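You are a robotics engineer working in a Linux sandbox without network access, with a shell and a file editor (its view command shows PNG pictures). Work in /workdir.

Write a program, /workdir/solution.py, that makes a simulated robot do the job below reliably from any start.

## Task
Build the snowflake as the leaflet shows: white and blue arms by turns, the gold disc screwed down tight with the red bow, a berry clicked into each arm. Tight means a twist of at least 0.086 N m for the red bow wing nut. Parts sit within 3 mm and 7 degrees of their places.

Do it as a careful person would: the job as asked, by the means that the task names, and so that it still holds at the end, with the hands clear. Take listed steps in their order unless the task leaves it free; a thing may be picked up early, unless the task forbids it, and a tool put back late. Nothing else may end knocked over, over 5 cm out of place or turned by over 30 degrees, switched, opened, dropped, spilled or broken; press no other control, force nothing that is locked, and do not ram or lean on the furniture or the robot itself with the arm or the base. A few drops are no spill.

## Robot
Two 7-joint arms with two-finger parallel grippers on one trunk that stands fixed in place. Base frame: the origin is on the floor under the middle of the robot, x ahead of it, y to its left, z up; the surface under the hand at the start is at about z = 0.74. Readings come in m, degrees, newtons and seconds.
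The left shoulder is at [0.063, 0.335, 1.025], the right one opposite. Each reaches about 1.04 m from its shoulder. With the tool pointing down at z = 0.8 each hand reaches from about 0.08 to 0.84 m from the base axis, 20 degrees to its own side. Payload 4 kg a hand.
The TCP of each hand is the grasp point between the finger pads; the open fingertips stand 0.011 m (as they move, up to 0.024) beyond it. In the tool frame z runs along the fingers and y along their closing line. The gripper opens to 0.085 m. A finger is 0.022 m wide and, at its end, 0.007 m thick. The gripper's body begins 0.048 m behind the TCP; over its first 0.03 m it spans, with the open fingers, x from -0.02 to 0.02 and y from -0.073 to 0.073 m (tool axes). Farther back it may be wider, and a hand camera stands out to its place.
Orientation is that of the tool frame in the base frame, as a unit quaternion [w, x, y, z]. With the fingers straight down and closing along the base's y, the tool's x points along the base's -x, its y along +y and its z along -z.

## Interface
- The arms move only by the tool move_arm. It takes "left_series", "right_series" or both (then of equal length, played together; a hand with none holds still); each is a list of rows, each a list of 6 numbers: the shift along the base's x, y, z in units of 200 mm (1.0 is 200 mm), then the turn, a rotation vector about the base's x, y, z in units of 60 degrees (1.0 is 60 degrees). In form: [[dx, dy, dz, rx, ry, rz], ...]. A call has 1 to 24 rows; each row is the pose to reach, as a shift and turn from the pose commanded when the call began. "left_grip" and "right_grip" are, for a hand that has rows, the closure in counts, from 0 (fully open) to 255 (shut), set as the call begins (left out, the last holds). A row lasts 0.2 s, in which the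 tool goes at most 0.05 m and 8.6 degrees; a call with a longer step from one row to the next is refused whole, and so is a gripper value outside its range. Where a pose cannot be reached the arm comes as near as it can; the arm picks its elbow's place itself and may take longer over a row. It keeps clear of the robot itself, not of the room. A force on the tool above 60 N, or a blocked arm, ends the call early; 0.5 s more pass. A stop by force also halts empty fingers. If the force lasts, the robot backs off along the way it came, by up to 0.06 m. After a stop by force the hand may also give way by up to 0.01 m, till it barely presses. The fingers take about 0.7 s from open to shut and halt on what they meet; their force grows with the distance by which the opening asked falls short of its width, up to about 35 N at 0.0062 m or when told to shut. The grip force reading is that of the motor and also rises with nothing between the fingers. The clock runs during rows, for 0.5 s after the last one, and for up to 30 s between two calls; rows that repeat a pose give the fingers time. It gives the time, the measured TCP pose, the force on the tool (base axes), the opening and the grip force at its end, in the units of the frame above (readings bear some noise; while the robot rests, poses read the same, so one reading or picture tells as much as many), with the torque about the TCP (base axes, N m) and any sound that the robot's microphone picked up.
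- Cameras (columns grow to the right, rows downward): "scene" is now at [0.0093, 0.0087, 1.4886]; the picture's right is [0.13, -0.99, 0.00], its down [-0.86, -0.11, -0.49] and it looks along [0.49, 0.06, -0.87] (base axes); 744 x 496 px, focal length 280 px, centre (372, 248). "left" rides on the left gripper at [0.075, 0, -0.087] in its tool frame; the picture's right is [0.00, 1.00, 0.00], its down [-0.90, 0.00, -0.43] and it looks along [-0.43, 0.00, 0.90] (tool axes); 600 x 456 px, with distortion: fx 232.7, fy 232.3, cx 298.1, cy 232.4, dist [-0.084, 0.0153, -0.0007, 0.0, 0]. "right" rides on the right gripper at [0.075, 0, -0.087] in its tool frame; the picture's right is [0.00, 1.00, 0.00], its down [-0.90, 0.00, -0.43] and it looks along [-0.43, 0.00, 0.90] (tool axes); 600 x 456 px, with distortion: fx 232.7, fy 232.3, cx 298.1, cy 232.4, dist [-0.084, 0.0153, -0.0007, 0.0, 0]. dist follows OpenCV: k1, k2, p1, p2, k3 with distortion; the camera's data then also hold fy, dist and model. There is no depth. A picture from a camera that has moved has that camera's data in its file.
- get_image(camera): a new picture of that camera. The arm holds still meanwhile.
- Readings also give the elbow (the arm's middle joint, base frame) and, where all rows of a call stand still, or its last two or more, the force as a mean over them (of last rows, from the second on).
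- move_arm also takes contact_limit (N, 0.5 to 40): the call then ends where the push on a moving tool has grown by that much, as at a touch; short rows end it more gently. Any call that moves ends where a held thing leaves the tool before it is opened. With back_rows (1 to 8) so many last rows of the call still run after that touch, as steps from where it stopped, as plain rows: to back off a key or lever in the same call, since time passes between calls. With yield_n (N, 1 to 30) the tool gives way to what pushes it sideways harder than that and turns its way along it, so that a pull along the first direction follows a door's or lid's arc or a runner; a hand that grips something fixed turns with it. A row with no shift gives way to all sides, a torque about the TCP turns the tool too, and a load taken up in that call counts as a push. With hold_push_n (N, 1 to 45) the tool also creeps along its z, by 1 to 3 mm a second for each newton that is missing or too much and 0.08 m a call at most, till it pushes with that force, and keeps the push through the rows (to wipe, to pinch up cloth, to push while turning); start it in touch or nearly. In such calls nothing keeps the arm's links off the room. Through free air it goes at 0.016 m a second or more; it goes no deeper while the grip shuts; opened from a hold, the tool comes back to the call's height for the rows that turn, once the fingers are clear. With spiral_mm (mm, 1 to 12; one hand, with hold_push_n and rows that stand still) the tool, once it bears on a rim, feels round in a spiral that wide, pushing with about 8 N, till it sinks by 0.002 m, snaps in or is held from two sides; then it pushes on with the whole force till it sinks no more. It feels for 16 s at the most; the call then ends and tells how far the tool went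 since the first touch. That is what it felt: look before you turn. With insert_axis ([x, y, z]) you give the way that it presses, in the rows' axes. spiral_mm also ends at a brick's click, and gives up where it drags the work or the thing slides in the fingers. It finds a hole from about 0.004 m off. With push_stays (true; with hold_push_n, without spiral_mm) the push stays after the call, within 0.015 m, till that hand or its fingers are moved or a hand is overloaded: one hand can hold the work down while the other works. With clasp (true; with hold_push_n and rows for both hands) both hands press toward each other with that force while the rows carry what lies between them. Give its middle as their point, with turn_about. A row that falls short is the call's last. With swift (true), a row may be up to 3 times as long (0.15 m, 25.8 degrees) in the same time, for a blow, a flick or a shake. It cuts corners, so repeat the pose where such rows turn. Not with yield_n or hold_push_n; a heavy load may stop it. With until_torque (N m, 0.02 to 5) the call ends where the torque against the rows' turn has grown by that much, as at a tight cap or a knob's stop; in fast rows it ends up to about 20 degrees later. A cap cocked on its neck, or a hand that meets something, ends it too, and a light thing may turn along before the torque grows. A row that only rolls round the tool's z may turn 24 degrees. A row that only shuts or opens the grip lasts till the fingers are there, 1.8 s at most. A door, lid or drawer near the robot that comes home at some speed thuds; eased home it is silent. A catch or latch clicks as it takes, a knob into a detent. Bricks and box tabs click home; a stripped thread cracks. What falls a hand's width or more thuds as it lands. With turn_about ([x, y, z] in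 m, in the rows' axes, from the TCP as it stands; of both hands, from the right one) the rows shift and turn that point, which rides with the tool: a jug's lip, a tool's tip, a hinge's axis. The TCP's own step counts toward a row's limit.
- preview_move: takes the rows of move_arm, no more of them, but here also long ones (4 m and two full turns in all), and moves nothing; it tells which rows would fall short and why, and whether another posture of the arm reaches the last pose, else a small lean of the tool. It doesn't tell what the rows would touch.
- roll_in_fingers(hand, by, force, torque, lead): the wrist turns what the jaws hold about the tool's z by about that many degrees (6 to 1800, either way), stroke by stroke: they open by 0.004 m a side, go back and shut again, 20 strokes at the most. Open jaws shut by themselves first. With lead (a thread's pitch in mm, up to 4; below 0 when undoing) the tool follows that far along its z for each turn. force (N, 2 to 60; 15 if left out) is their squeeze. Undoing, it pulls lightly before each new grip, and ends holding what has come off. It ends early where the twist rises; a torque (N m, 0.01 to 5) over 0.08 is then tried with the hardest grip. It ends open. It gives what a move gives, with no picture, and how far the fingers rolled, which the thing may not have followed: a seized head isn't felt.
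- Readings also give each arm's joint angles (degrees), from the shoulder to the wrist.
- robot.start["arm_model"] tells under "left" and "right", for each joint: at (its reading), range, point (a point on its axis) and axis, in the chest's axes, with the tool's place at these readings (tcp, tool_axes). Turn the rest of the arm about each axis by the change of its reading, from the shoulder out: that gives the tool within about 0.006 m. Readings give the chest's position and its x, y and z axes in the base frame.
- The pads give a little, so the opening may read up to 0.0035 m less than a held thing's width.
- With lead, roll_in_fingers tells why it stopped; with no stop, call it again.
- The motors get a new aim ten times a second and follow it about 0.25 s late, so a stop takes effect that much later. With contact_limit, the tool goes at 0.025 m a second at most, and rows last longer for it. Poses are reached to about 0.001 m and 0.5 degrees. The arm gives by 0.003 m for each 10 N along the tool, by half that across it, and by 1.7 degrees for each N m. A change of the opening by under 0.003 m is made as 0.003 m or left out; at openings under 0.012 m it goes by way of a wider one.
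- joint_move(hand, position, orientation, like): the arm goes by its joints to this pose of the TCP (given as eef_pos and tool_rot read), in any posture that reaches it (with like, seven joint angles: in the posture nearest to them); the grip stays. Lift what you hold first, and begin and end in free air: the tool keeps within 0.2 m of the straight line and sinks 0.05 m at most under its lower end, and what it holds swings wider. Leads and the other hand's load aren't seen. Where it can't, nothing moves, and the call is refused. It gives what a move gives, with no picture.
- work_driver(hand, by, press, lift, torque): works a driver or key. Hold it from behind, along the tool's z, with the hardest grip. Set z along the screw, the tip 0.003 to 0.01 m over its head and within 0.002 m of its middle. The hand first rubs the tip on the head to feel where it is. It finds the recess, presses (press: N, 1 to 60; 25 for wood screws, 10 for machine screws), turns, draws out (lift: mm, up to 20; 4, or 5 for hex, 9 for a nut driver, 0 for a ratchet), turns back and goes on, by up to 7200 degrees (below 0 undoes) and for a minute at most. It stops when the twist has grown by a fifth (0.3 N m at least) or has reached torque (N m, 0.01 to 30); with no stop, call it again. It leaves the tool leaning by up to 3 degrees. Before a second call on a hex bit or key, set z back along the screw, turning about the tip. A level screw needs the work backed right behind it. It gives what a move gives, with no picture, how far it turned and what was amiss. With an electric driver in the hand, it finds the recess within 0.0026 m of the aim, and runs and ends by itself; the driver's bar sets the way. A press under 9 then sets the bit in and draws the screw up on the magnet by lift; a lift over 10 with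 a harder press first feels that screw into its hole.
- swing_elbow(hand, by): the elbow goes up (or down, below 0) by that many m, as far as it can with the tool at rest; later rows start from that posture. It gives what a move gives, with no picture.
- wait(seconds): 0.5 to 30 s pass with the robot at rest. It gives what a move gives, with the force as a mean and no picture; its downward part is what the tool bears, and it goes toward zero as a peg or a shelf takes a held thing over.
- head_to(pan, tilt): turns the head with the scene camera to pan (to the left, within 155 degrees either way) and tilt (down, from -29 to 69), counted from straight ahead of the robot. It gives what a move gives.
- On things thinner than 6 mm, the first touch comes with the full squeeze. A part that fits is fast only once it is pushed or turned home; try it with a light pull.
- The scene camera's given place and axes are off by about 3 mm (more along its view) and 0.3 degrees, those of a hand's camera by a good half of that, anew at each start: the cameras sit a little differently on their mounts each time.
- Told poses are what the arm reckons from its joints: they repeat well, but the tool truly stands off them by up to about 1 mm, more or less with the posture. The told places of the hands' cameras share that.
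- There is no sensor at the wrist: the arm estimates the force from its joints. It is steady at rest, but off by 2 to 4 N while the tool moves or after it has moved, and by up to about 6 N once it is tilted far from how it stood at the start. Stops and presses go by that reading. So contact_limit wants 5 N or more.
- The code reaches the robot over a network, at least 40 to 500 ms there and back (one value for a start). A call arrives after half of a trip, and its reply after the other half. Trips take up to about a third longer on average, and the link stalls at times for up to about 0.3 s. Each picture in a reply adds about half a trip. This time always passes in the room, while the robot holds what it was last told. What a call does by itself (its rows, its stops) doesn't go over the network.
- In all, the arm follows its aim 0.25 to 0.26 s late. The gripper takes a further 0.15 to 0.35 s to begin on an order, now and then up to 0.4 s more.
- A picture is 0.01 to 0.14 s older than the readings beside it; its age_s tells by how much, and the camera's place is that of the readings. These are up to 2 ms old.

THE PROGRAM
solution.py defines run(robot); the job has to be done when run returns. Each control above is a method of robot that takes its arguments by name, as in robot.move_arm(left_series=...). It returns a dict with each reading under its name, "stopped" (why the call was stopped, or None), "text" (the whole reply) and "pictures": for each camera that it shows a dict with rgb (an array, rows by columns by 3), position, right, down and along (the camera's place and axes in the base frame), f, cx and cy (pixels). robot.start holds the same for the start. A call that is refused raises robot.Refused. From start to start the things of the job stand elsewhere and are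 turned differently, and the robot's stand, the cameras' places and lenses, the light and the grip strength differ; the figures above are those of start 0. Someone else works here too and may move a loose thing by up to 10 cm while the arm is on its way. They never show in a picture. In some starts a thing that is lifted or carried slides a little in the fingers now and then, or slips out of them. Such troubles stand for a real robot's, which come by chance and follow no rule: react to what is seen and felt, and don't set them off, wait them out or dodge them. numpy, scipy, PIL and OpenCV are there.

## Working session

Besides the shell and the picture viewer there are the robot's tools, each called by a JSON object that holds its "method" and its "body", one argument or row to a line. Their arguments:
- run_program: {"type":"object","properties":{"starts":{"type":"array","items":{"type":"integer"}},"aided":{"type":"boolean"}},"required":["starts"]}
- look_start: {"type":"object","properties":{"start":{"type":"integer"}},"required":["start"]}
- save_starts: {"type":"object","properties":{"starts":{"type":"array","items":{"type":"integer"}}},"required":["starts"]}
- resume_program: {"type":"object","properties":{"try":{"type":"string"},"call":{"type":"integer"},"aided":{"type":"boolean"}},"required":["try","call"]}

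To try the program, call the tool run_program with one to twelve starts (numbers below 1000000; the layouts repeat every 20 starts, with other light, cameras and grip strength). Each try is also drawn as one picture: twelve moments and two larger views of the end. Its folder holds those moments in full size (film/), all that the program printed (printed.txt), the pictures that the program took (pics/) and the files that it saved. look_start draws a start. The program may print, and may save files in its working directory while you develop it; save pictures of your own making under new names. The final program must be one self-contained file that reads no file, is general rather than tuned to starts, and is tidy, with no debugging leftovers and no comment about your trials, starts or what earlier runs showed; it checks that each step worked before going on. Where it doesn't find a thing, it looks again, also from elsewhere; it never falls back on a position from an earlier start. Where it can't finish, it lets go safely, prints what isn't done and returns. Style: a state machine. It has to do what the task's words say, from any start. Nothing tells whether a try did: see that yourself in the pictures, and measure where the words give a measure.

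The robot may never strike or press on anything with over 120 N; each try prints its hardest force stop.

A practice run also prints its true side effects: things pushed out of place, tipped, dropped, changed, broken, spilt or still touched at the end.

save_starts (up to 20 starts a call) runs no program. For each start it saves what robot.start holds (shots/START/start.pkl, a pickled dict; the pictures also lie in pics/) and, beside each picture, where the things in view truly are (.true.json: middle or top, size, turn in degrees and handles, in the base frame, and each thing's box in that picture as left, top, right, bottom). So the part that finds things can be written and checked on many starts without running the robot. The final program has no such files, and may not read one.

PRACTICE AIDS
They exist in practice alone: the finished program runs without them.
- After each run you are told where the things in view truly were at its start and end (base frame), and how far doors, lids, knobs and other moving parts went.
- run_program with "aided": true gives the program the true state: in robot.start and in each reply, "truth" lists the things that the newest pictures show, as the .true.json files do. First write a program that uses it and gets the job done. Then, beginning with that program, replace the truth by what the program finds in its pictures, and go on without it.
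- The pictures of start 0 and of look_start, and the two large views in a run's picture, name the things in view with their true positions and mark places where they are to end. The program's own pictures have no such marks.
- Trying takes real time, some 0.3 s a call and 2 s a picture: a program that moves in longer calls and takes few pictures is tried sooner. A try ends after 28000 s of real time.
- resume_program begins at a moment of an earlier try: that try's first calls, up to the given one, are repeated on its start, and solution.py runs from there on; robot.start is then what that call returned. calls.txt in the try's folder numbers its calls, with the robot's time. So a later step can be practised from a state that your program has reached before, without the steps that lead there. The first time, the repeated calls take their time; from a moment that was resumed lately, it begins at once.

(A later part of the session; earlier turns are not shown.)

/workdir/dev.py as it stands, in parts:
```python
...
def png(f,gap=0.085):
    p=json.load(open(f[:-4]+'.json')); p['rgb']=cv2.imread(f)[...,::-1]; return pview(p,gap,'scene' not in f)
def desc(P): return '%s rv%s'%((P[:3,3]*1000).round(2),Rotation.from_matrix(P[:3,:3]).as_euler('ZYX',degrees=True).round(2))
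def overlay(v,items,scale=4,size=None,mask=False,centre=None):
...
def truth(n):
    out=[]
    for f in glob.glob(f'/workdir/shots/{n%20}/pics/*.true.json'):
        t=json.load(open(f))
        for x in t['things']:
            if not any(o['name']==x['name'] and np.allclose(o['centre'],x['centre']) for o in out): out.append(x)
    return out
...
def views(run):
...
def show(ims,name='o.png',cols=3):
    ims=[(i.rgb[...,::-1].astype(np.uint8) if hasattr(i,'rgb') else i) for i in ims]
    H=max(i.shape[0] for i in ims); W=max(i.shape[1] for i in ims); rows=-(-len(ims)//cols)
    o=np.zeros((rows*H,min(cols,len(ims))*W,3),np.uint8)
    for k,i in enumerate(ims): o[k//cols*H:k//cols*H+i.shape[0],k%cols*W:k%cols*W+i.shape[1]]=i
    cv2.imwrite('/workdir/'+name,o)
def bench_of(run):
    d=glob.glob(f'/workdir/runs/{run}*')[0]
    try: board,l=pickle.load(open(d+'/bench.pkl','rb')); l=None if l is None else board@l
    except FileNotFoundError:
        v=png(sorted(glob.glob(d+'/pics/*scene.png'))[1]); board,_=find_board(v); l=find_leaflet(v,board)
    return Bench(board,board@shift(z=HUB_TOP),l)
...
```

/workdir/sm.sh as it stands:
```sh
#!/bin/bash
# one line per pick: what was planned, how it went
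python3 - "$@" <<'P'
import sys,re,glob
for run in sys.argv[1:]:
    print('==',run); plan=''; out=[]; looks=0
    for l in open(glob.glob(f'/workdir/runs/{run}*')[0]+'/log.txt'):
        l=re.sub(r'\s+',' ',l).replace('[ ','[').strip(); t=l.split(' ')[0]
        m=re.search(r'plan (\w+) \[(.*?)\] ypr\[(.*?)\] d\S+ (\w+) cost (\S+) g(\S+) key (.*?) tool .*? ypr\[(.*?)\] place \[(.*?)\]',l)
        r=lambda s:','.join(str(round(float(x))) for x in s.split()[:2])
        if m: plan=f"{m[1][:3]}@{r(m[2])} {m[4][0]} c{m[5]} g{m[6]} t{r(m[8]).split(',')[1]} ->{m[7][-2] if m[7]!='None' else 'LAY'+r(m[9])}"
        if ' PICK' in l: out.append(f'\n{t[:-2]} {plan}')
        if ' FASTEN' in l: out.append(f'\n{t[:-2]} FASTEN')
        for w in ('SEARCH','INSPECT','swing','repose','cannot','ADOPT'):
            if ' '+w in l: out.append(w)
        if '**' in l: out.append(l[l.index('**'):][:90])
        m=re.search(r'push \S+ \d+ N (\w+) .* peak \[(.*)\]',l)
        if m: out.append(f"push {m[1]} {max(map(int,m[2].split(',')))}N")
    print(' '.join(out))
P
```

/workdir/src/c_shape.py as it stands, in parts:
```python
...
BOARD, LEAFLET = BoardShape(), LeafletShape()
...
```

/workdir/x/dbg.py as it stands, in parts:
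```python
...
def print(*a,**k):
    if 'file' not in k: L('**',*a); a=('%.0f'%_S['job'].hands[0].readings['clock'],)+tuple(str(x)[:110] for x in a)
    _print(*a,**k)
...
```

{"method": "run_program", "body": {
  "starts": [120,121,123,124,125,126,130,134,135,137,138,143],
  "aided": true
}}

```text
start 120: the program ran to its end; ended at 1181 s after 924 calls; force stops 0; side effects: none; picture: runs/036_start120/film.png
truly, at the start (base frame, m): white snowflake arm middle [0.359, 0.386, 0.749], turned 97.0 degrees; blue snowflake arm middle [0.36, 0.235, 0.758], turned -90.0 degrees; white snowflake arm middle [0.36, 0.165, 0.758], turned -90.0 degrees; blue snowflake arm middle [0.346, -0.116, 0.758], turned -147.0 degrees; white snowflake arm middle [0.359, -0.235, 0.758], turned -90.0 degrees; blue snowflake arm middle [0.318, -0.333, 0.758], turned -173.0 degrees; gold cover disc middle [0.48, -0.19, 0.756], turned -90.0 degrees; red berry peg middle [0.464, 0.376, 0.746], turned 86.0 degrees; red berry peg middle [0.502, 0.276, 0.757], turned 70.0 degrees; red berry peg middle [0.58, 0.321, 0.746], turned -148.0 degrees; red berry peg middle [0.476, -0.054, 0.757], turned -78.0 degrees; red berry peg middle [0.416, -0.079, 0.757], turned 156.0 degrees; red berry peg middle [0.478, 0.175, 0.765], turned -90.0 degrees; red bow wing nut middle [0.501, -0.264, 0.756], turned 73.0 degrees; snowflake hub middle [0.378, 0.0, 0.769], turned -90.0 degrees; snowflake work board middle [0.388, 0.0, 0.751], turned -90.0 degrees
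truly, at the end (base frame, m): white snowflake arm middle [0.342, -0.062, 0.758], turned 152.0 degrees; blue snowflake arm middle [0.306, 0.001, 0.758], turned 89.0 degrees; white snowflake arm middle [0.343, 0.063, 0.758], turned 29.0 degrees; blue snowflake arm middle [0.414, 0.062, 0.758], turned -30.0 degrees; white snowflake arm middle [0.451, -0.001, 0.758], turned -91.0 degrees; blue snowflake arm middle [0.413, -0.064, 0.758], turned -152.0 degrees; gold cover disc middle [0.378, 0.0, 0.774], turned -89.0 degrees; red berry peg middle [0.338, -0.07, 0.769], turned 46.0 degrees; red berry peg middle [0.416, -0.071, 0.769], turned 106.0 degrees; red berry peg middle [0.339, 0.07, 0.769], turned -105.0 degrees; red berry peg middle [0.298, 0.001, 0.769], turned -66.0 degrees; red berry peg middle [0.419, 0.069, 0.769], turned 164.0 degrees; red berry peg middle [0.46, -0.001, 0.769], turned -92.0 degrees; red bow wing nut middle [0.378, 0.0, 0.788], turned -147.0 degrees
363 approach: there is no way to take the berry
1180 The snowflake is built.
cpu 151

start 121: the program ran to its end; ended at 1191 s after 877 calls; force stops 0; side effects: none; picture: runs/036_start121/film.png
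truly, at the start (base frame, m): white snowflake arm middle [0.606, 0.245, 0.758], turned 49.0 degrees; blue snowflake arm middle [0.559, 0.135, 0.758], turned -90.0 degrees; white snowflake arm middle [0.559, 0.065, 0.758], turned -90.0 degrees; blue snowflake arm middle [0.522, -0.236, 0.758], turned -26.0 degrees; white snowflake arm middle [0.56, -0.335, 0.758], turned -90.0 degrees; blue snowflake arm middle [0.627, -0.472, 0.756], turned -142.0 degrees; gold cover disc middle [0.68, -0.29, 0.756], turned -90.0 degrees; red berry peg middle [0.645, 0.153, 0.757], turned 110.0 degrees; red berry peg middle [0.705, 0.204, 0.757], turned -63.0 degrees; red berry peg middle [0.751, 0.2, 0.746], turned -92.0 degrees; red berry peg middle [0.779, 0.141, 0.746], turned -4.0 degrees; red berry peg middle [0.678, 0.105, 0.765], turned -90.0 degrees; red berry peg middle [0.72, 0.113, 0.757], turned 162.0 degrees; red bow wing nut middle [0.646, -0.379, 0.756], turned 149.0 degrees; snowflake hub middle [0.578, -0.1, 0.769], turned -90.0 degrees; snowflake work board middle [0.588, -0.1, 0.751], turned -90.0 degrees
truly, at the end (base frame, m): white snowflake arm middle [0.544, -0.038, 0.758], turned 29.0 degrees; blue snowflake arm middle [0.507, -0.099, 0.758], turned 87.0 degrees; white snowflake arm middle [0.54, -0.163, 0.758], turned 148.0 degrees; blue snowflake arm middle [0.614, -0.165, 0.758], turned -151.0 degrees; white snowflake arm middle [0.651, -0.103, 0.758], turned -91.0 degrees; blue snowflake arm middle [0.618, -0.041, 0.758], turned -34.0 degrees; gold cover disc middle [0.578, -0.102, 0.774], turned -92.0 degrees; red berry peg middle [0.536, -0.17, 0.769], turned -174.0 degrees; red berry peg middle [0.498, -0.099, 0.77], turned 25.0 degrees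; red berry peg middle [0.618, -0.173, 0.77], turned -105.0 degrees; red berry peg middle [0.54, -0.031, 0.769], turned 165.0 degrees; red bow wing nut middle [0.578, -0.101, 0.788], turned 97.0 degrees
601 place: the berry's stem does not find the hole
1190 The snowflake is built.
cpu 109

start 123: the program ran to its end; ended at 1177 s after 843 calls; force stops 0; side effects: none; picture: runs/036_start123/film.png
truly, at the start (base frame, m): white snowflake arm middle [0.411, 0.297, 0.758], turned -10.0 degrees; blue snowflake arm middle [0.359, 0.185, 0.758], turned -90.0 degrees; white snowflake arm middle [0.36, 0.115, 0.758], turned -90.0 degrees; blue snowflake arm middle [0.311, -0.183, 0.758], turned 155.0 degrees; white snowflake arm middle [0.359, -0.285, 0.758], turned -90.0 degrees; blue snowflake arm middle [0.333, -0.372, 0.758], turned -123.0 degrees; gold cover disc middle [0.46, -0.249, 0.756], turned -173.0 degrees; red berry peg middle [0.288, 0.244, 0.757], turned -150.0 degrees; red berry peg middle [0.478, 0.245, 0.765], turned -90.0 degrees; red berry peg middle [0.559, 0.248, 0.746], turned -33.0 degrees; red berry peg middle [0.513, 0.199, 0.757], turned 38.0 degrees; red berry peg middle [0.478, 0.155, 0.765], turned -90.0 degrees; red berry peg middle [0.527, 0.162, 0.757], turned -37.0 degrees; red bow wing nut middle [0.442, -0.424, 0.752], turned -150.0 degrees; snowflake leaflet middle [0.696, -0.055, 0.873], turned -103.0 degrees; snowflake hub middle [0.378, -0.05, 0.769], turned -90.0 degrees
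truly, at the end (base frame, m): white snowflake arm middle [0.451, -0.05, 0.758], turned -90.0 degrees; blue snowflake arm middle [0.307, -0.05, 0.758], turned 90.0 degrees; white snowflake arm middle [0.344, 0.012, 0.758], turned 29.0 degrees; blue snowflake arm middle [0.416, 0.012, 0.758], turned -31.0 degrees; white snowflake arm middle [0.344, -0.113, 0.758], turned 151.0 degrees; blue snowflake arm middle [0.415, -0.114, 0.758], turned -150.0 degrees; gold cover disc middle [0.38, -0.051, 0.774], turned -171.0 degrees; red berry peg middle [0.299, -0.05, 0.769], turned 59.0 degrees; red berry peg middle [0.421, 0.019, 0.769], turned -91.0 degrees; red berry peg middle [0.42, -0.121, 0.769], turned -66.0 degrees; red berry peg middle [0.34, 0.02, 0.769], turned 117.0 degrees; red berry peg middle [0.46, -0.05, 0.77], turned -85.0 degrees; red berry peg middle [0.339, -0.12, 0.769], turned -105.0 degrees; red bow wing nut middle [0.379, -0.05, 0.788], turned 12.0 degrees
253 pick: the right hand fell short: stopped in row 1 (right hand): the held thing left the tool; the commanded po
332 pick: the right hand fell short: stopped in row 3 (right hand): the held thing left the tool; the commanded po
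807 place: the right hand fell short: stopped in row 5 (right hand): the held thing left the tool; the commanded p
1176 The snowflake is built.
cpu 112

start 124: the program ran to its end; ended at 1112 s after 751 calls; force stops 0; side effects: none; picture: runs/036_start124/film.png
truly, at the start (base frame, m): white snowflake arm middle [0.396, 0.333, 0.753], turned 119.0 degrees; blue snowflake arm middle [0.359, 0.185, 0.758], turned -90.0 degrees; white snowflake arm middle [0.359, 0.115, 0.758], turned -90.0 degrees; blue snowflake arm middle [0.304, -0.162, 0.758], turned -10.0 degrees; white snowflake arm middle [0.36, -0.285, 0.758], turned -90.0 degrees; blue snowflake arm middle [0.425, -0.387, 0.758], turned -3.0 degrees; gold cover disc middle [0.48, -0.24, 0.756], turned -90.0 degrees; red berry peg middle [0.277, 0.181, 0.757], turned 151.0 degrees; red berry peg middle [0.478, 0.245, 0.765], turned -90.0 degrees; red berry peg middle [0.552, 0.244, 0.747], turned -172.0 degrees; red berry peg middle [0.478, 0.185, 0.765], turned -90.0 degrees; red berry peg middle [0.434, 0.2, 0.757], turned 65.0 degrees; red berry peg middle [0.478, 0.125, 0.765], turned -90.0 degrees; red bow wing nut middle [0.318, -0.407, 0.756], turned -75.0 degrees; snowflake hub middle [0.378, -0.05, 0.769], turned -90.0 degrees; snowflake work board middle [0.388, -0.05, 0.751], turned -90.0 degrees
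truly, at the end (base frame, m): white snowflake arm middle [0.45, -0.051, 0.758], turned -89.0 degrees; blue snowflake arm middle [0.414, -0.113, 0.758], turned -150.0 degrees; white snowflake arm middle [0.344, 0.013, 0.758], turned 29.0 degrees; blue snowflake arm middle [0.416, 0.012, 0.758], turned -32.0 degrees; white snowflake arm middle [0.341, -0.113, 0.758], turned 149.0 degrees; blue snowflake arm middle [0.307, -0.049, 0.758], turned 90.0 degrees; gold cover disc middle [0.379, -0.051, 0.774], turned -90.0 degrees; red berry peg middle [0.299, -0.05, 0.769], turned -145.0 degrees; red berry peg middle [0.34, 0.02, 0.769], turned -90.0 degrees; red berry peg middle [0.418, -0.12, 0.77], turned 166.0 degrees; red berry peg middle [0.421, 0.019, 0.769], turned -88.0 degrees; red berry peg middle [0.337, -0.12, 0.77], turned -164.0 degrees; red berry peg middle [0.459, -0.051, 0.769], turned -88.0 degrees; red bow wing nut middle [0.379, -0.05, 0.788], turned -6.0 degrees
1110 The snowflake is built.
cpu 87

start 125: the program ran to its end; ended at 1145 s after 898 calls; force stops 0; side effects: none; picture: runs/036_start125/film.png
truly, at the start (base frame, m): white snowflake arm middle [0.277, 0.385, 0.758], turned -80.0 degrees; blue snowflake arm middle [0.359, 0.285, 0.758], turned -90.0 degrees; white snowflake arm middle [0.36, 0.215, 0.758], turned -90.0 degrees; blue snowflake arm middle [0.31, -0.068, 0.758], turned -54.0 degrees; white snowflake arm middle [0.359, -0.185, 0.758], turned -90.0 degrees; blue snowflake arm middle [0.279, -0.306, 0.758], turned 38.0 degrees; gold cover disc middle [0.48, -0.14, 0.756], turned -90.0 degrees; red berry peg middle [0.353, 0.431, 0.748], turned 43.0 degrees; red berry peg middle [0.53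, 0.304, 0.757], turned -75.0 degrees; red berry peg middle [0.56, 0.329, 0.746], turned -162.0 degrees; red berry peg middle [0.515, 0.262, 0.757], turned 43.0 degrees; red berry peg middle [0.478, 0.255, 0.765], turned -90.0 degrees; red berry peg middle [0.478, 0.225, 0.765], turned -90.0 degrees; red bow wing nut middle [0.389, -0.319, 0.753], turned -150.0 degrees; snowflake hub middle [0.378, 0.05, 0.769], turned -90.0 degrees; snowflake work board middle [0.388, 0.05, 0.751], turned -90.0 degrees
truly, at the end (base frame, m): white snowflake arm middle [0.34, -0.012, 0.758], turned 148.0 degrees; blue snowflake arm middle [0.412, -0.014, 0.758], turned -152.0 degrees; white snowflake arm middle [0.344, 0.114, 0.758], turned 27.0 degrees; blue snowflake arm middle [0.416, 0.111, 0.758], turned -34.0 degrees; white snowflake arm middle [0.45, 0.048, 0.758], turned -92.0 degrees; blue snowflake arm middle [0.306, 0.054, 0.758], turned 86.0 degrees; gold cover disc middle [0.378, 0.05, 0.774], turned -89.0 degrees; red berry peg middle [0.416, -0.021, 0.769], turned -174.0 degrees; red berry peg middle [0.34, 0.121, 0.769], turned 75.0 degrees; red berry peg middle [0.297, 0.054, 0.769], turned -173.0 degrees; red berry peg middle [0.335, -0.019, 0.769], turned 123.0 degrees; red berry peg middle [0.459, 0.048, 0.769], turned -86.0 degrees; red berry peg middle [0.421, 0.118, 0.769], turned -91.0 degrees; red bow wing nut middle [0.377, 0.05, 0.788], turned -30.0 degrees
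294 approach: there is no way to take the blue arm
315 pick: the right hand fell short: stopped in row 4 (right hand): the held thing left the tool; the commanded po
721 place: the berry's stem does not find the hole
733 place: the berry's stem does not find the hole
797 place: the left hand fell short: stopped in row 5 (left hand): the held thing left the tool; the commanded pos
953 place: the left hand fell short: stopped in row 9 (left hand): the held thing left the tool; the commanded pos
1143 The snowflake is built.
cpu 128

start 126: the program ran to its end; ended at 1276 s after 846 calls; force stops 0; side effects: none; picture: runs/036_start126/film.png
truly, at the start (base frame, m): white snowflake arm middle [0.492, 0.205, 0.758], turned 27.0 degrees; blue snowflake arm middle [0.459, 0.085, 0.758], turned -90.0 degrees; white snowflake arm middle [0.459, 0.015, 0.758], turned -90.0 degrees; blue snowflake arm middle [0.477, -0.283, 0.758], turned -84.0 degrees; white snowflake arm middle [0.46, -0.385, 0.758], turned -90.0 degrees; blue snowflake arm middle [0.364, -0.472, 0.758], turned 8.0 degrees; gold cover disc middle [0.58, -0.34, 0.756], turned -90.0 degrees; red berry peg middle [0.403, 0.196, 0.757], turned -158.0 degrees; red berry peg middle [0.666, 0.145, 0.746], turned 104.0 degrees; red berry peg middle [0.606, 0.139, 0.757], turned -139.0 degrees; red berry peg middle [0.578, 0.085, 0.765], turned -90.0 degrees; red berry peg middle [0.544, 0.085, 0.757], turned -176.0 degrees; red berry peg middle [0.481, -0.23, 0.757], turned -171.0 degrees; red bow wing nut middle [0.474, -0.46, 0.756], turned 129.0 degrees; snowflake hub middle [0.478, -0.15, 0.769], turned -90.0 degrees; snowflake work board middle [0.488, -0.15, 0.751], turned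 -90.0 degrees
truly, at the end (base frame, m): white snowflake arm middle [0.442, -0.087, 0.758], turned 30.0 degrees; blue snowflake arm middle [0.406, -0.149, 0.758], turned 89.0 degrees; white snowflake arm middle [0.55, -0.15, 0.758], turned -89.0 degrees; blue snowflake arm middle [0.515, -0.087, 0.758], turned -31.0 degrees; white snowflake arm middle [0.441, -0.212, 0.758], turned 150.0 degrees; blue snowflake arm middle [0.515, -0.211, 0.758], turned -149.0 degrees; gold cover disc middle [0.478, -0.15, 0.774], turned -87.0 degrees; red berry peg middle [0.397, -0.149, 0.769], turned 46.0 degrees; red berry peg middle [0.437, -0.22, 0.77], turned 165.0 degrees; red berry peg middle [0.519, -0.218, 0.769], turned 140.0 degrees; red berry peg middle [0.558, -0.15, 0.769], turned -90.0 degrees; red berry peg middle [0.438, -0.08, 0.77], turned 175.0 degrees; red berry peg middle [0.52, -0.08, 0.769], turned -86.0 degrees; red bow wing nut middle [0.478, -0.15, 0.788], turned 172.0 degrees; snowflake hub middle [0.478, -0.15, 0.769], turned -90.0 degrees; snowflake work board middle [0.487, -0.15, 0.751], turned -90.0 degrees
1274 The snowflake is built.
cpu 102

start 130: the program ran to its end; ended at 1265 s after 842 calls; force stops 0; side effects: none; picture: runs/036_start130/film.png
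truly, at the start (base frame, m): white snowflake arm middle [0.321, 0.278, 0.758], turned 4.0 degrees; blue snowflake arm middle [0.453, 0.184, 0.758], turned -81.0 degrees; white snowflake arm middle [0.409, 0.115, 0.758], turned -90.0 degrees; blue snowflake arm middle [0.372, -0.17, 0.758], turned 176.0 degrees; white snowflake arm middle [0.342, -0.288, 0.758], turned 83.0 degrees; blue snowflake arm middle [0.484, -0.33, 0.758], turned 98.0 degrees; gold cover disc middle [0.53, -0.24, 0.756], turned -90.0 degrees; red berry peg middle [0.562, 0.334, 0.746], turned -176.0 degrees; red berry peg middle [0.605, 0.248, 0.747], turned 69.0 degrees; red berry peg middle [0.565, 0.246, 0.757], turned -60.0 degrees; red berry peg middle [0.579, 0.184, 0.757], turned -93.0 degrees; red berry peg middle [0.513, -0.11, 0.757], turned 46.0 degrees; red berry peg middle [0.528, 0.125, 0.765], turned -90.0 degrees; red bow wing nut middle [0.54, -0.424, 0.752], turned -74.0 degrees; snowflake hub middle [0.428, -0.05, 0.769], turned -90.0 degrees; snowflake work board middle [0.438, -0.05, 0.751], turned -90.0 degrees
truly, at the end (base frame, m): white snowflake arm middle [0.391, -0.112, 0.758], turned 148.0 degrees; blue snowflake arm middle [0.465, -0.115, 0.758], turned -151.0 degrees; white snowflake arm middle [0.395, 0.012, 0.758], turned 28.0 degrees; blue snowflake arm middle [0.466, 0.01, 0.758], turned -31.0 degrees; white snowflake arm middle [0.501, -0.053, 0.758], turned -92.0 degrees; blue snowflake arm middle [0.357, -0.049, 0.758], turned 87.0 degrees; gold cover disc middle [0.429, -0.051, 0.774], turned -91.0 degrees; red berry peg middle [0.349, -0.048, 0.769], turned -175.0 degrees; red berry peg middle [0.386, -0.119, 0.769], turned 74.0 degrees;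 red berry peg middle [0.391, 0.019, 0.769], turned 85.0 degrees; red berry peg middle [0.469, -0.123, 0.769], turned -116.0 degrees; red berry peg middle [0.47, 0.017, 0.769], turned -24.0 degrees; red bow wing nut middle [0.429, -0.051, 0.788], turned -19.0 degrees
1263 The snowflake is built.
cpu 115

start 134: the program ran to its end; ended at 924 s after 718 calls; force stops 0; side effects: none; picture: runs/036_start134/film.png
truly, at the start (base frame, m): white snowflake arm middle [0.384, 0.248, 0.758], turned -91.0 degrees; blue snowflake arm middle [0.359, 0.185, 0.758], turned -90.0 degrees; white snowflake arm middle [0.359, 0.115, 0.758], turned -90.0 degrees; blue snowflake arm middle [0.36, -0.215, 0.758], turned -90.0 degrees; white snowflake arm middle [0.36, -0.285, 0.758], turned -90.0 degrees; blue snowflake arm middle [0.36, -0.422, 0.756], turned 163.0 degrees; gold cover disc middle [0.48, -0.24, 0.756], turned -90.0 degrees; red berry peg middle [0.393, 0.325, 0.746], turned 144.0 degrees; red berry peg middle [0.478, 0.245, 0.765], turned -90.0 degrees; red berry peg middle [0.521, 0.213, 0.757], turned 165.0 degrees; red berry peg middle [0.478, 0.156, 0.765], turned -19.0 degrees; red berry peg middle [0.493, -0.101, 0.757], turned 108.0 degrees; red berry peg middle [0.478, 0.125, 0.765], turned -90.0 degrees; red bow wing nut middle [0.487, -0.384, 0.756], turned -49.0 degrees; snowflake hub middle [0.378, -0.05, 0.769], turned -90.0 degrees; snowflake work board middle [0.388, -0.05, 0.751], turned -90.0 degrees
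truly, at the end (base frame, m): white snowflake arm middle [0.451, -0.051, 0.758], turned -91.0 degrees; blue snowflake arm middle [0.414, -0.113, 0.758], turned -150.0 degrees; white snowflake arm middle [0.343, 0.014, 0.758], turned 28.0 degrees; blue snowflake arm middle [0.415, 0.012, 0.758], turned -31.0 degrees; white snowflake arm middle [0.342, -0.112, 0.758], turned 149.0 degrees; blue snowflake arm middle [0.306, -0.049, 0.758], turned 89.0 degrees; gold cover disc middle [0.379, -0.05, 0.774], turned -89.0 degrees; red berry peg middle [0.419, -0.121, 0.77], turned -95.0 degrees; red berry peg middle [0.339, 0.021, 0.77], turned -90.0 degrees; red berry peg middle [0.338, -0.119, 0.769], turned -164.0 degrees; red berry peg middle [0.42, 0.019, 0.769], turned -18.0 degrees; red berry peg middle [0.298, -0.049, 0.769], turned -85.0 degrees; red berry peg middle [0.46, -0.051, 0.769], turned -89.0 degrees; red bow wing nut middle [0.379, -0.05, 0.788], turned -168.0 degrees
922 The snowflake is built.
cpu 83

start 135: the program ran to its end; ended at 1212 s after 895 calls; force stops 0; side effects: none; picture: runs/036_start135/film.png
truly, at the start (base frame, m): white snowflake arm middle [0.427, 0.261, 0.758], turned 25.0 degrees; blue snowflake arm middle [0.459, 0.135, 0.758], turned -90.0 degrees; white snowflake arm middle [0.459, 0.065, 0.758], turned -90.0 degrees; blue snowflake arm middle [0.442, -0.236, 0.758], turned 52.0 degrees; white snowflake arm middle [0.46, -0.335, 0.758], turned -90.0 degrees; blue snowflake arm middle [0.46, -0.405, 0.758], turned -90.0 degrees; gold cover disc middle [0.567, -0.29, 0.756], turned -150.0 degrees; red berry peg middle [0.509, 0.256, 0.757], turned 174.0 degrees; red berry peg middle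 [0.611, 0.173, 0.757], turned -19.0 degrees; red berry peg middle [0.651, 0.214, 0.746], turned 122.0 degrees; red berry peg middle [0.578, 0.135, 0.765], turned -90.0 degrees; red berry peg middle [0.578, 0.105, 0.765], turned -90.0 degrees; red berry peg middle [0.539, 0.112, 0.757], turned 41.0 degrees; red bow wing nut middle [0.545, -0.413, 0.756], turned -101.0 degrees; snowflake hub middle [0.478, -0.1, 0.769], turned -90.0 degrees; snowflake work board middle [0.488, -0.1, 0.751], turned -90.0 degrees
truly, at the end (base frame, m): white snowflake arm middle [0.549, -0.101, 0.758], turned -92.0 degrees; blue snowflake arm middle [0.512, -0.162, 0.758], turned -150.0 degrees; white snowflake arm middle [0.442, -0.037, 0.758], turned 29.0 degrees; blue snowflake arm middle [0.406, -0.098, 0.758], turned 89.0 degrees; white snowflake arm middle [0.44, -0.163, 0.758], turned 150.0 degrees; blue snowflake arm middle [0.512, -0.037, 0.758], turned -29.0 degrees; gold cover disc middle [0.477, -0.099, 0.774], turned -149.0 degrees; red berry peg middle [0.516, -0.169, 0.769], turned -75.0 degrees; red berry peg middle [0.436, -0.17, 0.77], turned 174.0 degrees; red berry peg middle [0.397, -0.098, 0.77], turned -45.0 degrees; red berry peg middle [0.558, -0.102, 0.769], turned -91.0 degrees; red berry peg middle [0.516, -0.03, 0.769], turned -90.0 degrees; red berry peg middle [0.438, -0.03, 0.769], turned 116.0 degrees; red bow wing nut middle [0.477, -0.099, 0.788], turned -20.0 degrees; snowflake hub middle [0.477, -0.099, 0.769], turned -91.0 degrees
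371 place: the right hand fell short: stopped in row 14 (right hand): the held thing left the tool; the commanded 
952 place: the right hand fell short: stopped in row 19 (right hand): the held thing left the tool; the commanded 
1211 The snowflake is built.
cpu 121

start 137: the program ran to its end; ended at 1023 s after 758 calls; force stops 0; side effects: none; picture: runs/036_start137/film.png
truly, at the start (base frame, m): white snowflake arm middle [0.418, 0.383, 0.755], turned -34.0 degrees; blue snowflake arm middle [0.409, 0.235, 0.758], turned -90.0 degrees; white snowflake arm middle [0.409, 0.165, 0.758], turned -90.0 degrees; blue snowflake arm middle [0.428, -0.134, 0.758], turned -121.0 degrees; white snowflake arm middle [0.41, -0.235, 0.758], turned -90.0 degrees; blue snowflake arm middle [0.44, -0.347, 0.758], turned 83.0 degrees; gold cover disc middle [0.53, -0.19, 0.756], turned -90.0 degrees; red berry peg middle [0.519, 0.395, 0.746], turned 135.0 degrees; red berry peg middle [0.528, 0.295, 0.765], turned -90.0 degrees; red berry peg middle [0.596, 0.281, 0.746], turned 71.0 degrees; red berry peg middle [0.528, 0.235, 0.765], turned -90.0 degrees; red berry peg middle [0.612, 0.227, 0.746], turned -62.0 degrees; red berry peg middle [0.48, 0.222, 0.757], turned -112.0 degrees; red bow wing nut middle [0.567, -0.282, 0.756], turned 177.0 degrees; snowflake hub middle [0.428, 0.0, 0.769], turned -90.0 degrees; snowflake work board middle [0.438, 0.0, 0.751], turned -90.0 degrees
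truly, at the end (base frame, m): white snowflake arm middle [0.5, -0.002, 0.758], turned -91.0 degrees; blue snowflake arm middle [0.462, -0.063, 0.758], turned -151.0 degrees; white snowflake arm middle [0.39, -0.062, 0.758], turned 150.0 degrees; blue snowflake arm middle [0.465, 0.062, 0.758], turned -31.0 degrees; white snowflake arm middle [0.392, 0.062, 0.758], turned 30.0 degrees; blue snowflake arm middle [0.355, 0.0, 0.758], turned 91.0 degrees; gold cover disc middle [0.428, -0.001, 0.774], turned -90.0 degrees; red berry peg middle [0.346, 0.0, 0.769], turned -144.0 degrees; red berry peg middle [0.508, -0.002, 0.769], turned -91.0 degrees; red berry peg middle [0.466, -0.07, 0.77], turned 165.0 degrees; red berry peg middle [0.469, 0.069, 0.769], turned -90.0 degrees; red berry peg middle [0.386, -0.069, 0.77], turned 167.0 degrees; red berry peg middle [0.388, 0.069, 0.769], turned -154.0 degrees; red bow wing nut middle [0.427, 0.0, 0.788], turned -177.0 degrees
1021 The snowflake is built.
cpu 99

start 138: the program ran to its end; ended at 1451 s after 1036 calls; force stops 0; side effects: none; picture: runs/036_start138/film.png
truly, at the start (base frame, m): white snowflake arm middle [0.488, 0.32, 0.756], turned -55.0 degrees; blue snowflake arm middle [0.459, 0.185, 0.758], turned -90.0 degrees; white snowflake arm middle [0.459, 0.115, 0.758], turned -90.0 degrees; blue snowflake arm middle [0.448, -0.205, 0.758], turned -67.0 degrees; white snowflake arm middle [0.46, -0.285, 0.758], turned -90.0 degrees; blue snowflake arm middle [0.399, -0.386, 0.758], turned 159.0 degrees; gold cover disc middle [0.58, -0.24, 0.756], turned -90.0 degrees; red berry peg middle [0.611, 0.343, 0.746], turned -140.0 degrees; red berry peg middle [0.578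, 0.245, 0.765], turned -90.0 degrees; red berry peg middle [0.666, 0.206, 0.746], turned -83.0 degrees; red berry peg middle [0.535, 0.176, 0.757], turned 115.0 degrees; red berry peg middle [0.578, 0.155, 0.765], turned -90.0 degrees; red berry peg middle [0.631, 0.173, 0.757], turned -87.0 degrees; red bow wing nut middle [0.594, -0.424, 0.752], turned 121.0 degrees; snowflake hub middle [0.478, -0.05, 0.769], turned -90.0 degrees; snowflake work board middle [0.488, -0.05, 0.751], turned -90.0 degrees
truly, at the end (base frame, m): white snowflake arm middle [0.442, -0.112, 0.758], turned 150.0 degrees; blue snowflake arm middle [0.513, -0.113, 0.758], turned -151.0 degrees; white snowflake arm middle [0.443, 0.013, 0.758], turned 28.0 degrees; blue snowflake arm middle [0.515, 0.011, 0.758], turned -32.0 degrees; white snowflake arm middle [0.55, -0.051, 0.758], turned -91.0 degrees; blue snowflake arm middle [0.406, -0.049, 0.758], turned 88.0 degrees; gold cover disc middle [0.478, -0.051, 0.774], turned -93.0 degrees; red berry peg middle [0.44, 0.021, 0.769], turned 123.0 degrees; red berry peg middle [0.559, -0.052, 0.769], turned -92.0 degrees; red berry peg middle [0.397, -0.049, 0.769], turned -176.0 degrees; red berry peg middle [0.437, -0.119, 0.769], turned 176.0 degrees; red berry peg middle [0.52, 0.018, 0.769], turned -91.0 degrees; red berry peg middle [0.679, 0.14, 0.747], turned 61.0 degrees; red bow wing nut middle [0.478, -0.05, 0.788], turned 131.0 degrees
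860 choose: there is no way to take the berry
879 choose: there is no way to take the berry
897 choose: there is no way to take the berry
912 choose: there is no way to take the berry
921 choose: there is no way to take the berry
934 choose: there is no way to take the berry
953 choose: there is no way to take the berry
971 choose: there is no way to take the berry
988 choose: there is no way to take the berry
996 choose: there is no way to take the berry
1009 choose: there is no way to take the berry
1027 choose: there is no way to take the berry
1046 choose: there is no way to take the berry
1061 choose: there is no way to take the berry
1069 choose: there is no way to take the berry
1082 choose: there is no way to take the berry
1101 choose: there is no way to take the berry
1119 choose: there is no way to take the berry
1135 choose: there is no way to take the berry
1144 choose: there is no way to take the berry
1157 choose: there is no way to take the berry
1175 choose: there is no way to take the berry
1193 choose: there is no way to take the berry
1209 choose: there is no way to take the berry
1217 choose: there is no way to take the berry
1231 choose: there is no way to take the berry
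1249 choose: there is no way to take the berry
1268 choose: there is no way to take the berry
1284 choose: there is no way to take the berry
1293 choose: there is no way to take the berry
1307 choose: there is no way to take the berry
1325 choose: there is no way to take the berry
1343 choose: there is no way to take the berry
1360 choose: there is no way to take the berry
1368 choose: there is no way to take the berry
1381 choose: there is no way to take the berry
1400 choose: there is no way to take the berry
1419 choose: there is no way to take the berry
1435 choose: there is no way to take the berry
1444 choose: there is no way to take the berry
1450 Not done: 1 x berry not built in.
cpu 141

start 143: the program ran to its end; ended at 1060 s after 814 calls; force stops 0; side effects: none; picture: runs/036_start143/film.png
truly, at the start (base frame, m): white snowflake arm middle [0.41, 0.297, 0.758], turned -10.0 degrees; blue snowflake arm middle [0.359, 0.185, 0.758], turned -90.0 degrees; white snowflake arm middle [0.359, 0.115, 0.758], turned -90.0 degrees; blue snowflake arm middle [0.311, -0.183, 0.758], turned 155.0 degrees; white snowflake arm middle [0.36, -0.285, 0.758], turned -90.0 degrees; blue snowflake arm middle [0.333, -0.372, 0.758], turned -123.0 degrees; gold cover disc middle [0.46, -0.249, 0.756], turned -173.0 degrees; red berry peg middle [0.288, 0.244, 0.757], turned -150.0 degrees; red berry peg middle [0.478, 0.245, 0.765], turned -90.0 degrees; red berry peg middle [0.559, 0.248, 0.746], turned -33.0 degrees; red berry peg middle [0.513, 0.199, 0.757], turned 38.0 degrees; red berry peg middle [0.478, 0.155, 0.765], turned -90.0 degrees; red berry peg middle [0.527, 0.162, 0.757], turned -37.0 degrees; red bow wing nut middle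 [0.442, -0.423, 0.752], turned -150.0 degrees; snowflake hub middle [0.378, -0.05, 0.769], turned -90.0 degrees; snowflake work board middle [0.388, -0.05, 0.751], turned -90.0 degrees
truly, at the end (base frame, m): white snowflake arm middle [0.45, -0.05, 0.758], turned -90.0 degrees; blue snowflake arm middle [0.414, -0.113, 0.758], turned -150.0 degrees; white snowflake arm middle [0.342, 0.012, 0.758], turned 30.0 degrees; blue snowflake arm middle [0.415, 0.012, 0.758], turned -32.0 degrees; white snowflake arm middle [0.34, -0.112, 0.758], turned 148.0 degrees; blue snowflake arm middle [0.306, -0.05, 0.758], turned 90.0 degrees; gold cover disc middle [0.378, -0.051, 0.774], turned -173.0 degrees; red berry peg middle [0.298, -0.05, 0.77], turned 65.0 degrees; red berry peg middle [0.42, 0.019, 0.769], turned -93.0 degrees; red berry peg middle [0.418, -0.121, 0.769], turned 168.0 degrees; red berry peg middle [0.338, 0.019, 0.769], turned 94.0 degrees; red berry peg middle [0.458, -0.05, 0.769], turned -91.0 degrees; red berry peg middle [0.336, -0.119, 0.769], turned -163.0 degrees; red bow wing nut middle [0.378, -0.05, 0.788], turned -17.0 degrees
1058 The snowflake is built.
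cpu 102
```

```bash
cd /workdir; python3 x/jud.py 036; ./sm.sh 036_start138 | cut -c1-150 | tail -12; grep -n "no way" runs/036_start138/log.txt | head -1
```

```text
120 hub [0. 0.] -1.0 y [ 0.3  1.1  0.1  0.3  1.1 -0.4] yaw [ 0.  1.  0.  0.  3. -1.] max arm 1.2 berry 1.8 | abs arm 1.9 berry 2.6
121 hub [ 0. -1.] -1.0 y [-0.7 -3.4 -0.8 -0.8 -0.6  0.5] yaw [ 0. -3.  0. -2. -1.  0.] max arm 3.4 berry 3.3 | abs arm 5.2 berry 5.4
123 hub [1. 0.] -1.0 y [1.3 0.2 0.6 1.3 2.4 0.5] yaw [1. 0. 0. 1. 2. 1.] max arm 2.4 berry 1.9 | abs arm 2.1 berry 2.8
124 hub [1. 0.] -1.0 y [ 0.2  0.2  0.1  0.3 -0.1  0.1] yaw [ 2. -1.  0.  1.  0.  1.] max arm 1.5 berry 1.6 | abs arm 2.1 berry 2.8
125 hub [-1.  0.] -1.0 y [-0.7 -2.  -2.2 -2.8  0.2 -0.4] yaw [-1. -3. -2. -3. -1. -1.] max arm 3.0 berry 2.7 | abs arm 4.0 berry 4.0
126 hub [0. 0.] 0.0 y [ 0.  -0.5 -0.3 -1.  -1.   1.5] yaw [ 1. -1.  0. -1.  0.  1.] max arm 1.7 berry 2.1 | abs arm 1.7 berry 2.1
130 hub [ 1. -1.] -1.0 y [-0.7 -0.3 -0.8 -0.7 -1.2  0.5] yaw [-1.  0. -1. -2. -1.  0.] max arm 1.4 berry 1.9 | abs arm 3.1 berry 3.5
134 hub [1. 0.] -1.0 y [0.3 1.1 0.5 0.3 0.2 0.1] yaw [ 0.  0. -1.  0.  0.  1.] max arm 1.4 berry 0.9 | abs arm 1.9 berry 1.9
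135 hub [-1.  1.] -1.0 y [-0.7  1.9  0.6  0.2  1.2  0.1] yaw [-1.  2.  0.  0.  1.  1.] max arm 2.2 berry 2.6 | abs arm 2.1 berry 2.6
137 hub [-1.  0.] -1.0 y [-0.7 -0.6  0.6  1.3  0.2  0.1] yaw [0. 0. 1. 2. 1. 0.] max arm 1.3 berry 1.7 | abs arm 2.1 berry 2.4
138 hub [0. 0.] 0.0 y [-1.  -1.5 -1.2 -1.  -0.2 -1.2] yaw [-1. -2. -2. -2.  0. -1.] max arm 1.7 berry 2.6 | abs arm 1.7 berry 2.6
143 hub [0. 0.] 0.0 y [ 0.  -1.   0.2  0.  -1.9 -0.3] yaw [ 0. -2.  0.  0. -2.  0.] max arm 2.0 berry 1.9 | abs arm 2.0 berry 1.9
[ 0.1 -0.2 -0.2] [0.7 1.  1.2]
307 bow@593,-420 r c1.3 g1.0 t-8 ->0 
337 FASTEN 
527 ber@578,246 l c0.2 g0.0 t0 ->0 push True 9N 
556 ber@578,156 l c0.2 g0.0 t0 ->1 push True 8N 
587 ber@608,347 l c2.6 g0.0 t-55 ->2 push False 10N ADOPT 
611 FASTEN push True 6N 
641 ber@662,210 l c3.3 g1.8 t0 ->LAY529,220 swing 
685 ber@529,221 l c1.9 g0.0 t-55 ->3 push False 10N ADOPT 
714 FASTEN push True 8N 
740 ber@551,178 l c19.7 g3.8 t0 ->LAY493,115 
781 ber@499,115 r c2.8 g0.0 t-55 ->4 push False 8N ADOPT 
805 FASTEN swing push True 5N swing ** choose: there is no way to take the berry ** choose: there is no way to take the berry swing ** choose: there i
662: 860.0 ** choose: there is no way to take the berry
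```

```bash
cd /workdir; sed -n '575,680p' runs/036_start138/log.txt | cut -c1-200 | grep -v "flew\|grip" | head -70; grep -n "saw" runs/036_start138/log.txt | grep -o "^[0-9]*: *[0-9.]*\|ber\[6[2-9][0-9], 1[0-9][0-9], [0-9]*\]t[0-9]*" | tr '\n' ' ' | sed 's/[0-9]*: *[0-9.]* \([0-9]*: *[0-9.]* \)*\([0-9]*: *[0-9.]* ber\)/\2/g' | cut -c1-900
```

```text
 746.9   look 134 call 590 left [548.3 184.6 775.9] ypr[ -0.3   0.1 179.9] gap 0.0328
 748.3   look 135 call 592 left [548.3 184.6 776. ] ypr[ -0.2   0.1 179.8] gap 0.0256
 748.3    held [ 4.3  5.2 19.1] ypr[-27.2 -89.7 -89.4] m 0.49 [0.36 0.58]
 750.3   look 136 call 594 left [548.  184.5 825.8] ypr[ -0.2   0.1 179.9] gap 0.0256
 750.3    held [ 4.3  5.2 19.1] ypr[-27.2 -89.7 -89.4] m 0.47 [0.85 0.19]
 750.3 PLACE call 594 cpu 59
 755.4   look 137 call 597 left [500.2 116.7 800.6] ypr[-116.8    0.1  179.6] gap 0.0256
 755.4    held [ 4.3  5.2 19.1] ypr[-27.2 -89.7 -89.4] m 0.48 [0.91 0.12]
 758.9    sink 25.0 of 27.4 [ 0.4 -0.2  4.1] None heard: snap
 762.4   look 138 call 603 left [501.  117.4 826.2] ypr[-116.7    0.1  179.7] gap 0.0335
 762.4    saw ber[499, 117, 757]t73 missing []
 762.4 CHOOSE call 603 cpu 61
 762.4   plan berry [498.7 117.  756.6] ypr[-173.5   73.     0.1] d0.17 right cost 4.5 g0.0 key ('berry', 4) tool [485.6 115.5 773. ] ypr[  6.4 -55.  180. ] place [ 436.6 -120.   774.5] ypr[100.   0. 
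 762.4 APPROACH call 603 cpu 61
 777.1   look 139 call 608 right [485.5 116.4 821.9] ypr[  6.2 -55.2 179.9] gap 0.0241
 777.1    saw ber[684, 138, 748]t73 ber[499, 115, 757]t72 missing []
 781.6   look 140 call 611 right [485.1 116.2 821.4] ypr[ 74.3 -28.  130.5] gap 0.0241
 781.6    revised berry [499.2 115.3 756.6] ypr[-173.    72.4    0.1] t72 m 1.00 [1.   0.98]
 781.6   plan berry [499.2 115.3 756.6] ypr[-173.    72.4    0.1] d0.18 right cost 2.8 g0.0 key ('berry', 4) tool [486.1 113.7 772.9] ypr[  6.8 -55.  180. ] place [ 436.6 -120.   774.5] ypr[100.   0. 
 781.6 PICK call 611 cpu 62
 788.2    sink 27.9 of 28.0 [0.9 1.8 3.2] None 
 788.2   look 141 call 616 right [486.  114.9 773.8] ypr[   6.7  -54.8 -179.5] gap 0.0241
 789.8   look 142 call 618 right [486.  114.9 773.9] ypr[   6.7  -54.8 -179.5] gap 0.0151
 789.8    held [-6.4  0.5 21. ] ypr[ 179.7  -17.2 -179.5] m 0.89 [0.76 1.  ]
 791.5   look 143 call 620 right [485.6 114.8 823.4] ypr[   6.7  -54.8 -179.5] gap 0.0151
 791.5    held [-6.6  0.6 20.9] ypr[-179.6  -17.5  179.8] m 0.97 [0.95 1.  ]
 791.5 PLACE call 620 cpu 63
 796.7   look 144 call 623 right [ 439.8 -132.2  815.9] ypr[-79.4  17.2 180. ] gap 0.0151
 796.7    held [-6.6  0.6 20.9] ypr[-179.6  -17.5  179.8] m 0.82 [0.78 0.86]
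 796.7    seat ('berry', 4) [ 436.4 -119.9  774.7] ypr[0. 0. 0.] m 0.98 seen 0.56
 797.7   look 145 call 625 right [ 439.8 -132.2  807.1] ypr[ -79.3   17.1 -180. ] gap 0.0151
 797.7    held [-6.6  0.6 20.9] ypr[-179.6  -17.5  179.8] m 0.86 [0.97 0.77]
 797.7    seat ('berry', 4) [ 436.8 -119.9  774.8] ypr[0. 0. 0.] m 0.99 seen 0.39
 799.7    sink 7.9 of 10.0 [-1.2  1.6  4.5] None 
 803.0    push 5.9 22 N False [ 439.1 -131.3  792.3] ypr[-79.3  17.2 180. ] peak [6, 8, 7, 1]
 805.6   look 146 call 633 right [ 439.8 -131.4  842.3] ypr[ -78.9   17.1 -179.6] gap 0.023
 805.6    ADOPT berry [ 436.7 -119.8  775.4] ypr[ 0.  0. -0.]
 805.6    saw  missing []
 805.6 CHOOSE call 633 cpu 64
 805.6 FASTEN call 633 cpu 64
 812.2   look 147 call 636 right [ 437.5 -118.9  845.2] ypr[  29.9   -0.3 -179.8] gap 0.0493
 812.2    seat ('berry', 4) [ 437.3 -119.6  774.8] ypr[0. 0. 0.] m 0.93 seen 0.75
 812.2    sight ('berry', 4) [-0.4  0.2  0.3] ypr[-0.  0. -0.] m 1.00 seen 1.00
 812.2    swing
 823.9    push 6.3 30 N True [ 437.1 -119.9  805.9] ypr[  29.9   -0.1 -179.6] peak [0, 4, 5, 0]
 826.8   look 148 call 650 right [ 437.7 -118.6  855.7] ypr[  29.9   -0.1 -179.5] gap 0.0493
 826.8    seat ('berry', 4) [ 437.4 -119.3  774.8] ypr[0. 0. 0.] m 0.94 seen 0.76
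 826.8    sight ('berry', 4) [-0.3  0.1 -0.5] ypr[-0. -0.  0.] m 1.00 seen 1.00
 826.8 CHOOSE call 650 cpu 64
 826.8   plan none
 835.1   look 149 call 655 left [584.3 139.9 825.2] ypr[-17.    0.2 179.9] gap 0.0853
 835.1    saw ber[684, 139, 748]t72 missing []
 839.2   look 150 call 658 left [584.7 139.6 824.9] ypr[ -71.8    0.  -179.8] gap 0.0853
 839.2    revised berry [683.8 138.7 747.8] ypr[-22.1  72.2  -0.2] t72 m 1.00 [1.   0.99]
 839.2 CHOOSE call 658 cpu 66
 839.2   plan none
 841.6   look 151 call 661 left [584.8 139.7 825.1] ypr[ -86.7   -0.  -179.8] gap 0.0853
 841.6    saw ber[684, 139, 748]t89 missing []
 845.5   look 152 call 664 left [584.4 138.7 824.5] ypr[-142.     0.   179.7] gap 0.0853
 845.5    revised berry [684.  138.8 747.8] ypr[-20.3  74.7   0. ] t75 m 1.00 [1.   0.91]
 845.5 CHOOSE call 664 cpu 67
 845.5   plan none
 845.5    swing
 856.0   look 153 call 669 left [584.  140.5 824.7] ypr[ 53.   -0.1 179.8] gap 0.0853
 856.0    saw ber[684, 138, 748]t73 missing []
 860.0   look 154 call 672 left [584.9 140.5 824.4] ypr[ -1.9  -0.  180. ] gap 0.0853
 860.0    revised berry [683.9 138.4 747.4] ypr[-21.8  72.7  -0.2] t73 m 1.00 [1.   0.99]
 860.0 ** choose: there is no way to take the berry
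 860.0 RECOVER call 672 cpu 68
 861.1   look 155 call 674 left [584.7 140.5 835.6] ypr[  -1.9   -0.1 -180. ] gap 0.0853
16:  43.7 ber[636, 183, 748]t90 19:  48.2 ber[631, 180, 757]t90 29:  71.5 ber[631, 180, 757]t90 105: 153.0 ber[630, 180, 757]t88 374: 523.5 ber[684, 139, 748]t73 407: 552.1 ber[684, 139, 748]t73 515: 669.3 ber[684, 139, 747]t74 567: 736.6 ber[684, 138, 748]t73 595: 777.1 ber[684, 138, 748]t73 641: 835.1 ber[684, 139, 748]t72 649: 841.6 ber[684, 139, 748]t89 658: 856.0 ber[684, 138, 748]t73 665: 861.1 ber[684, 138, 748]t73 670: 867.8 ber[684, 139, 748]t73 677: 880.1 ber[684, 138, 748]t74 683: 885.8 ber[684, 138, 748]t73 690: 898.1 ber[684, 138, 747]t74 696: 908.2 ber[684, 139, 748]t72 703: 913.4 ber[684, 139, 748]t73 708: 916.8 ber[684, 139, 748]t89 715: 921.9 ber[685, 139, 748]t73 720: 930.1 ber[683, 138, 748]t73 727: 935.2 ber[684, 139, 748]t73 732: 942.3 ber[684, 139, 748]t73 739: 954.3 ber[684, 138, 748]t74 745: 960.6 ber[683, 138, 748]t73 752: 972.6 ber[684, 138, 748]t74 758: 983.4 b
```

```bash
cd /workdir; cat > x/t24.py <<'EOF'
import sys; sys.path.insert(0,'/workdir')
from dev import *
V=views('036_start138')
B=bench_of('036_start138'); print(desc(B.board),desc(B.board@B.leaflet))
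print([x for x in truth(138) if 'leaf' in x['name']])
sc=png(sorted(glob.glob('runs/036_start138/pics/*scene.png'))[1])
show([V[149],V[150],overlay(sc,[(LEAFLET,B.board@B.leaflet)],scale=2.2)])
EOF
./py x/t24.py 2>&1 | grep -v Warn; sed -n '/def hand_cloud/,/^$/p;/^def finger_pieces/,/^$/p' src/b_view.py; sed -n 1,50p src/b_view.py
```

```text
[477.91 -49.57 749.01] rv[-0.16  0.    0.  ] [781.94 -82.84 739.45] rv[ 4.93  0.1  -0.02]
[]
def finger_pieces(gap):
    """The fingers and the palm as convex pieces in the tool frame; the two pads come first."""
    y, tip = gap / 2 / MM, fingertip(gap) / MM
    knuckle = np.interp(gap, [0, 0.018, 0.052, 0.085], [62, 66, 71, 74])
    side = [box(-11, 11, y, y + 7.5, tip - 38, tip),
            box(-11, 11, y + 7, y + 13, tip - 40, tip - 6),
            np.vstack([box(-14, 14, y + 1, y + 28, tip - 52, tip - 41),
                       box(-14, 14, knuckle - 14, knuckle, -85, -65)]),
            np.vstack([box(-19.5, 19.5, y, y + 13, tip - 50, tip - 38),
                       box(-19.5, 19.5, 7, 20, -80, -68)])]
    pieces = [piece * [1, sign, 1] for piece in side for sign in (1, -1)]
    return [piece * MM for piece in pieces + [box(-18, 18, -32, 32, -100, -47)]]

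def hand_cloud(*gaps):
    """Points all over the hand, with the fingers at each of these openings."""
    return np.vstack([WRIST_CLOUD] + [finger_cloud(round(gap / MM)) for gap in gaps])

# ---------------------------------------------------------------- pictures

class View:
    """A picture with its camera. A hand's camera has its mount in the tool frame and the opening."""

    def __init__(self, picture, mount=None, gap=0.085):
        self.rgb = picture["rgb"].astype(np.float32)
        self.eye = np.array(picture["position"], float)
        axes = np.array([picture["right"], picture["down"], picture["along"]], float).T
        self.axes = Rotation.from_matrix(axes).as_matrix()
        self.pose = shift(*self.eye)
        self.pose[:3, :3] = self.axes
        self.focal = np.array([picture["f"], picture.get("fy", picture["f"])])
        self.centre = np.array([picture["cx"], picture["cy"]])
        self.dist = np.array(picture.get("dist", np.zeros(5)), float)
        self.channels = {}
        self.fingers = np.zeros(self.rgb.shape[:2], np.uint8)
        if mount is not None:
            self.tool = self.pose @ inverse(mount)
            self.fingers = self.cover([apply(self.tool, piece) for piece in finger_pieces(gap)])

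    def within(self, frame):
        """The same picture, with its camera given in another frame."""
        view = copy(self)
        view.pose = inverse(frame) @ self.pose
        view.eye, view.axes = view.pose[:3, 3], view.pose[:3, :3]
        return view

    def project(self, points):
        q = (np.asarray(points) - self.eye) @ self.axes
        depth = np.maximum(q[..., 2], 1e-3)
        x, y = q[..., 0] / depth, q[..., 1] / depth
        r = np.minimum(x * x + y * y, 6.0)
        k1, k2, p1, p2, k3 = self.dist
        g = 1 + r * (k1 + r * (k2 + r * k3))
        u = x * g + 2 * p1 * x * y + p2 * (r + 2 * x * x)
        v = y * g + p1 * (r + 2 * y * y) + 2 * p2 * x * y
        return np.stack([u, v], -1) * self.focal + self.centre

    def ray(self, pixel):
        seen = (np.asarray(pixel, float) - self.centre) / self.focal
        xy = seen.copy()
        for _ in range(12):
            point = self.eye + self.axes @ np.r_[xy, 1.0]
            xy += seen - (self.project(point) - self.centre) / self.focal
        return unit(self.axes @ np.r_[xy, 1.0])

    def on_level(self, pixel, z):
        ray = self.ray(pixel)
        return self.eye + ray * (z - self.eye[2]) / min(ray[2], -0.05)
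```

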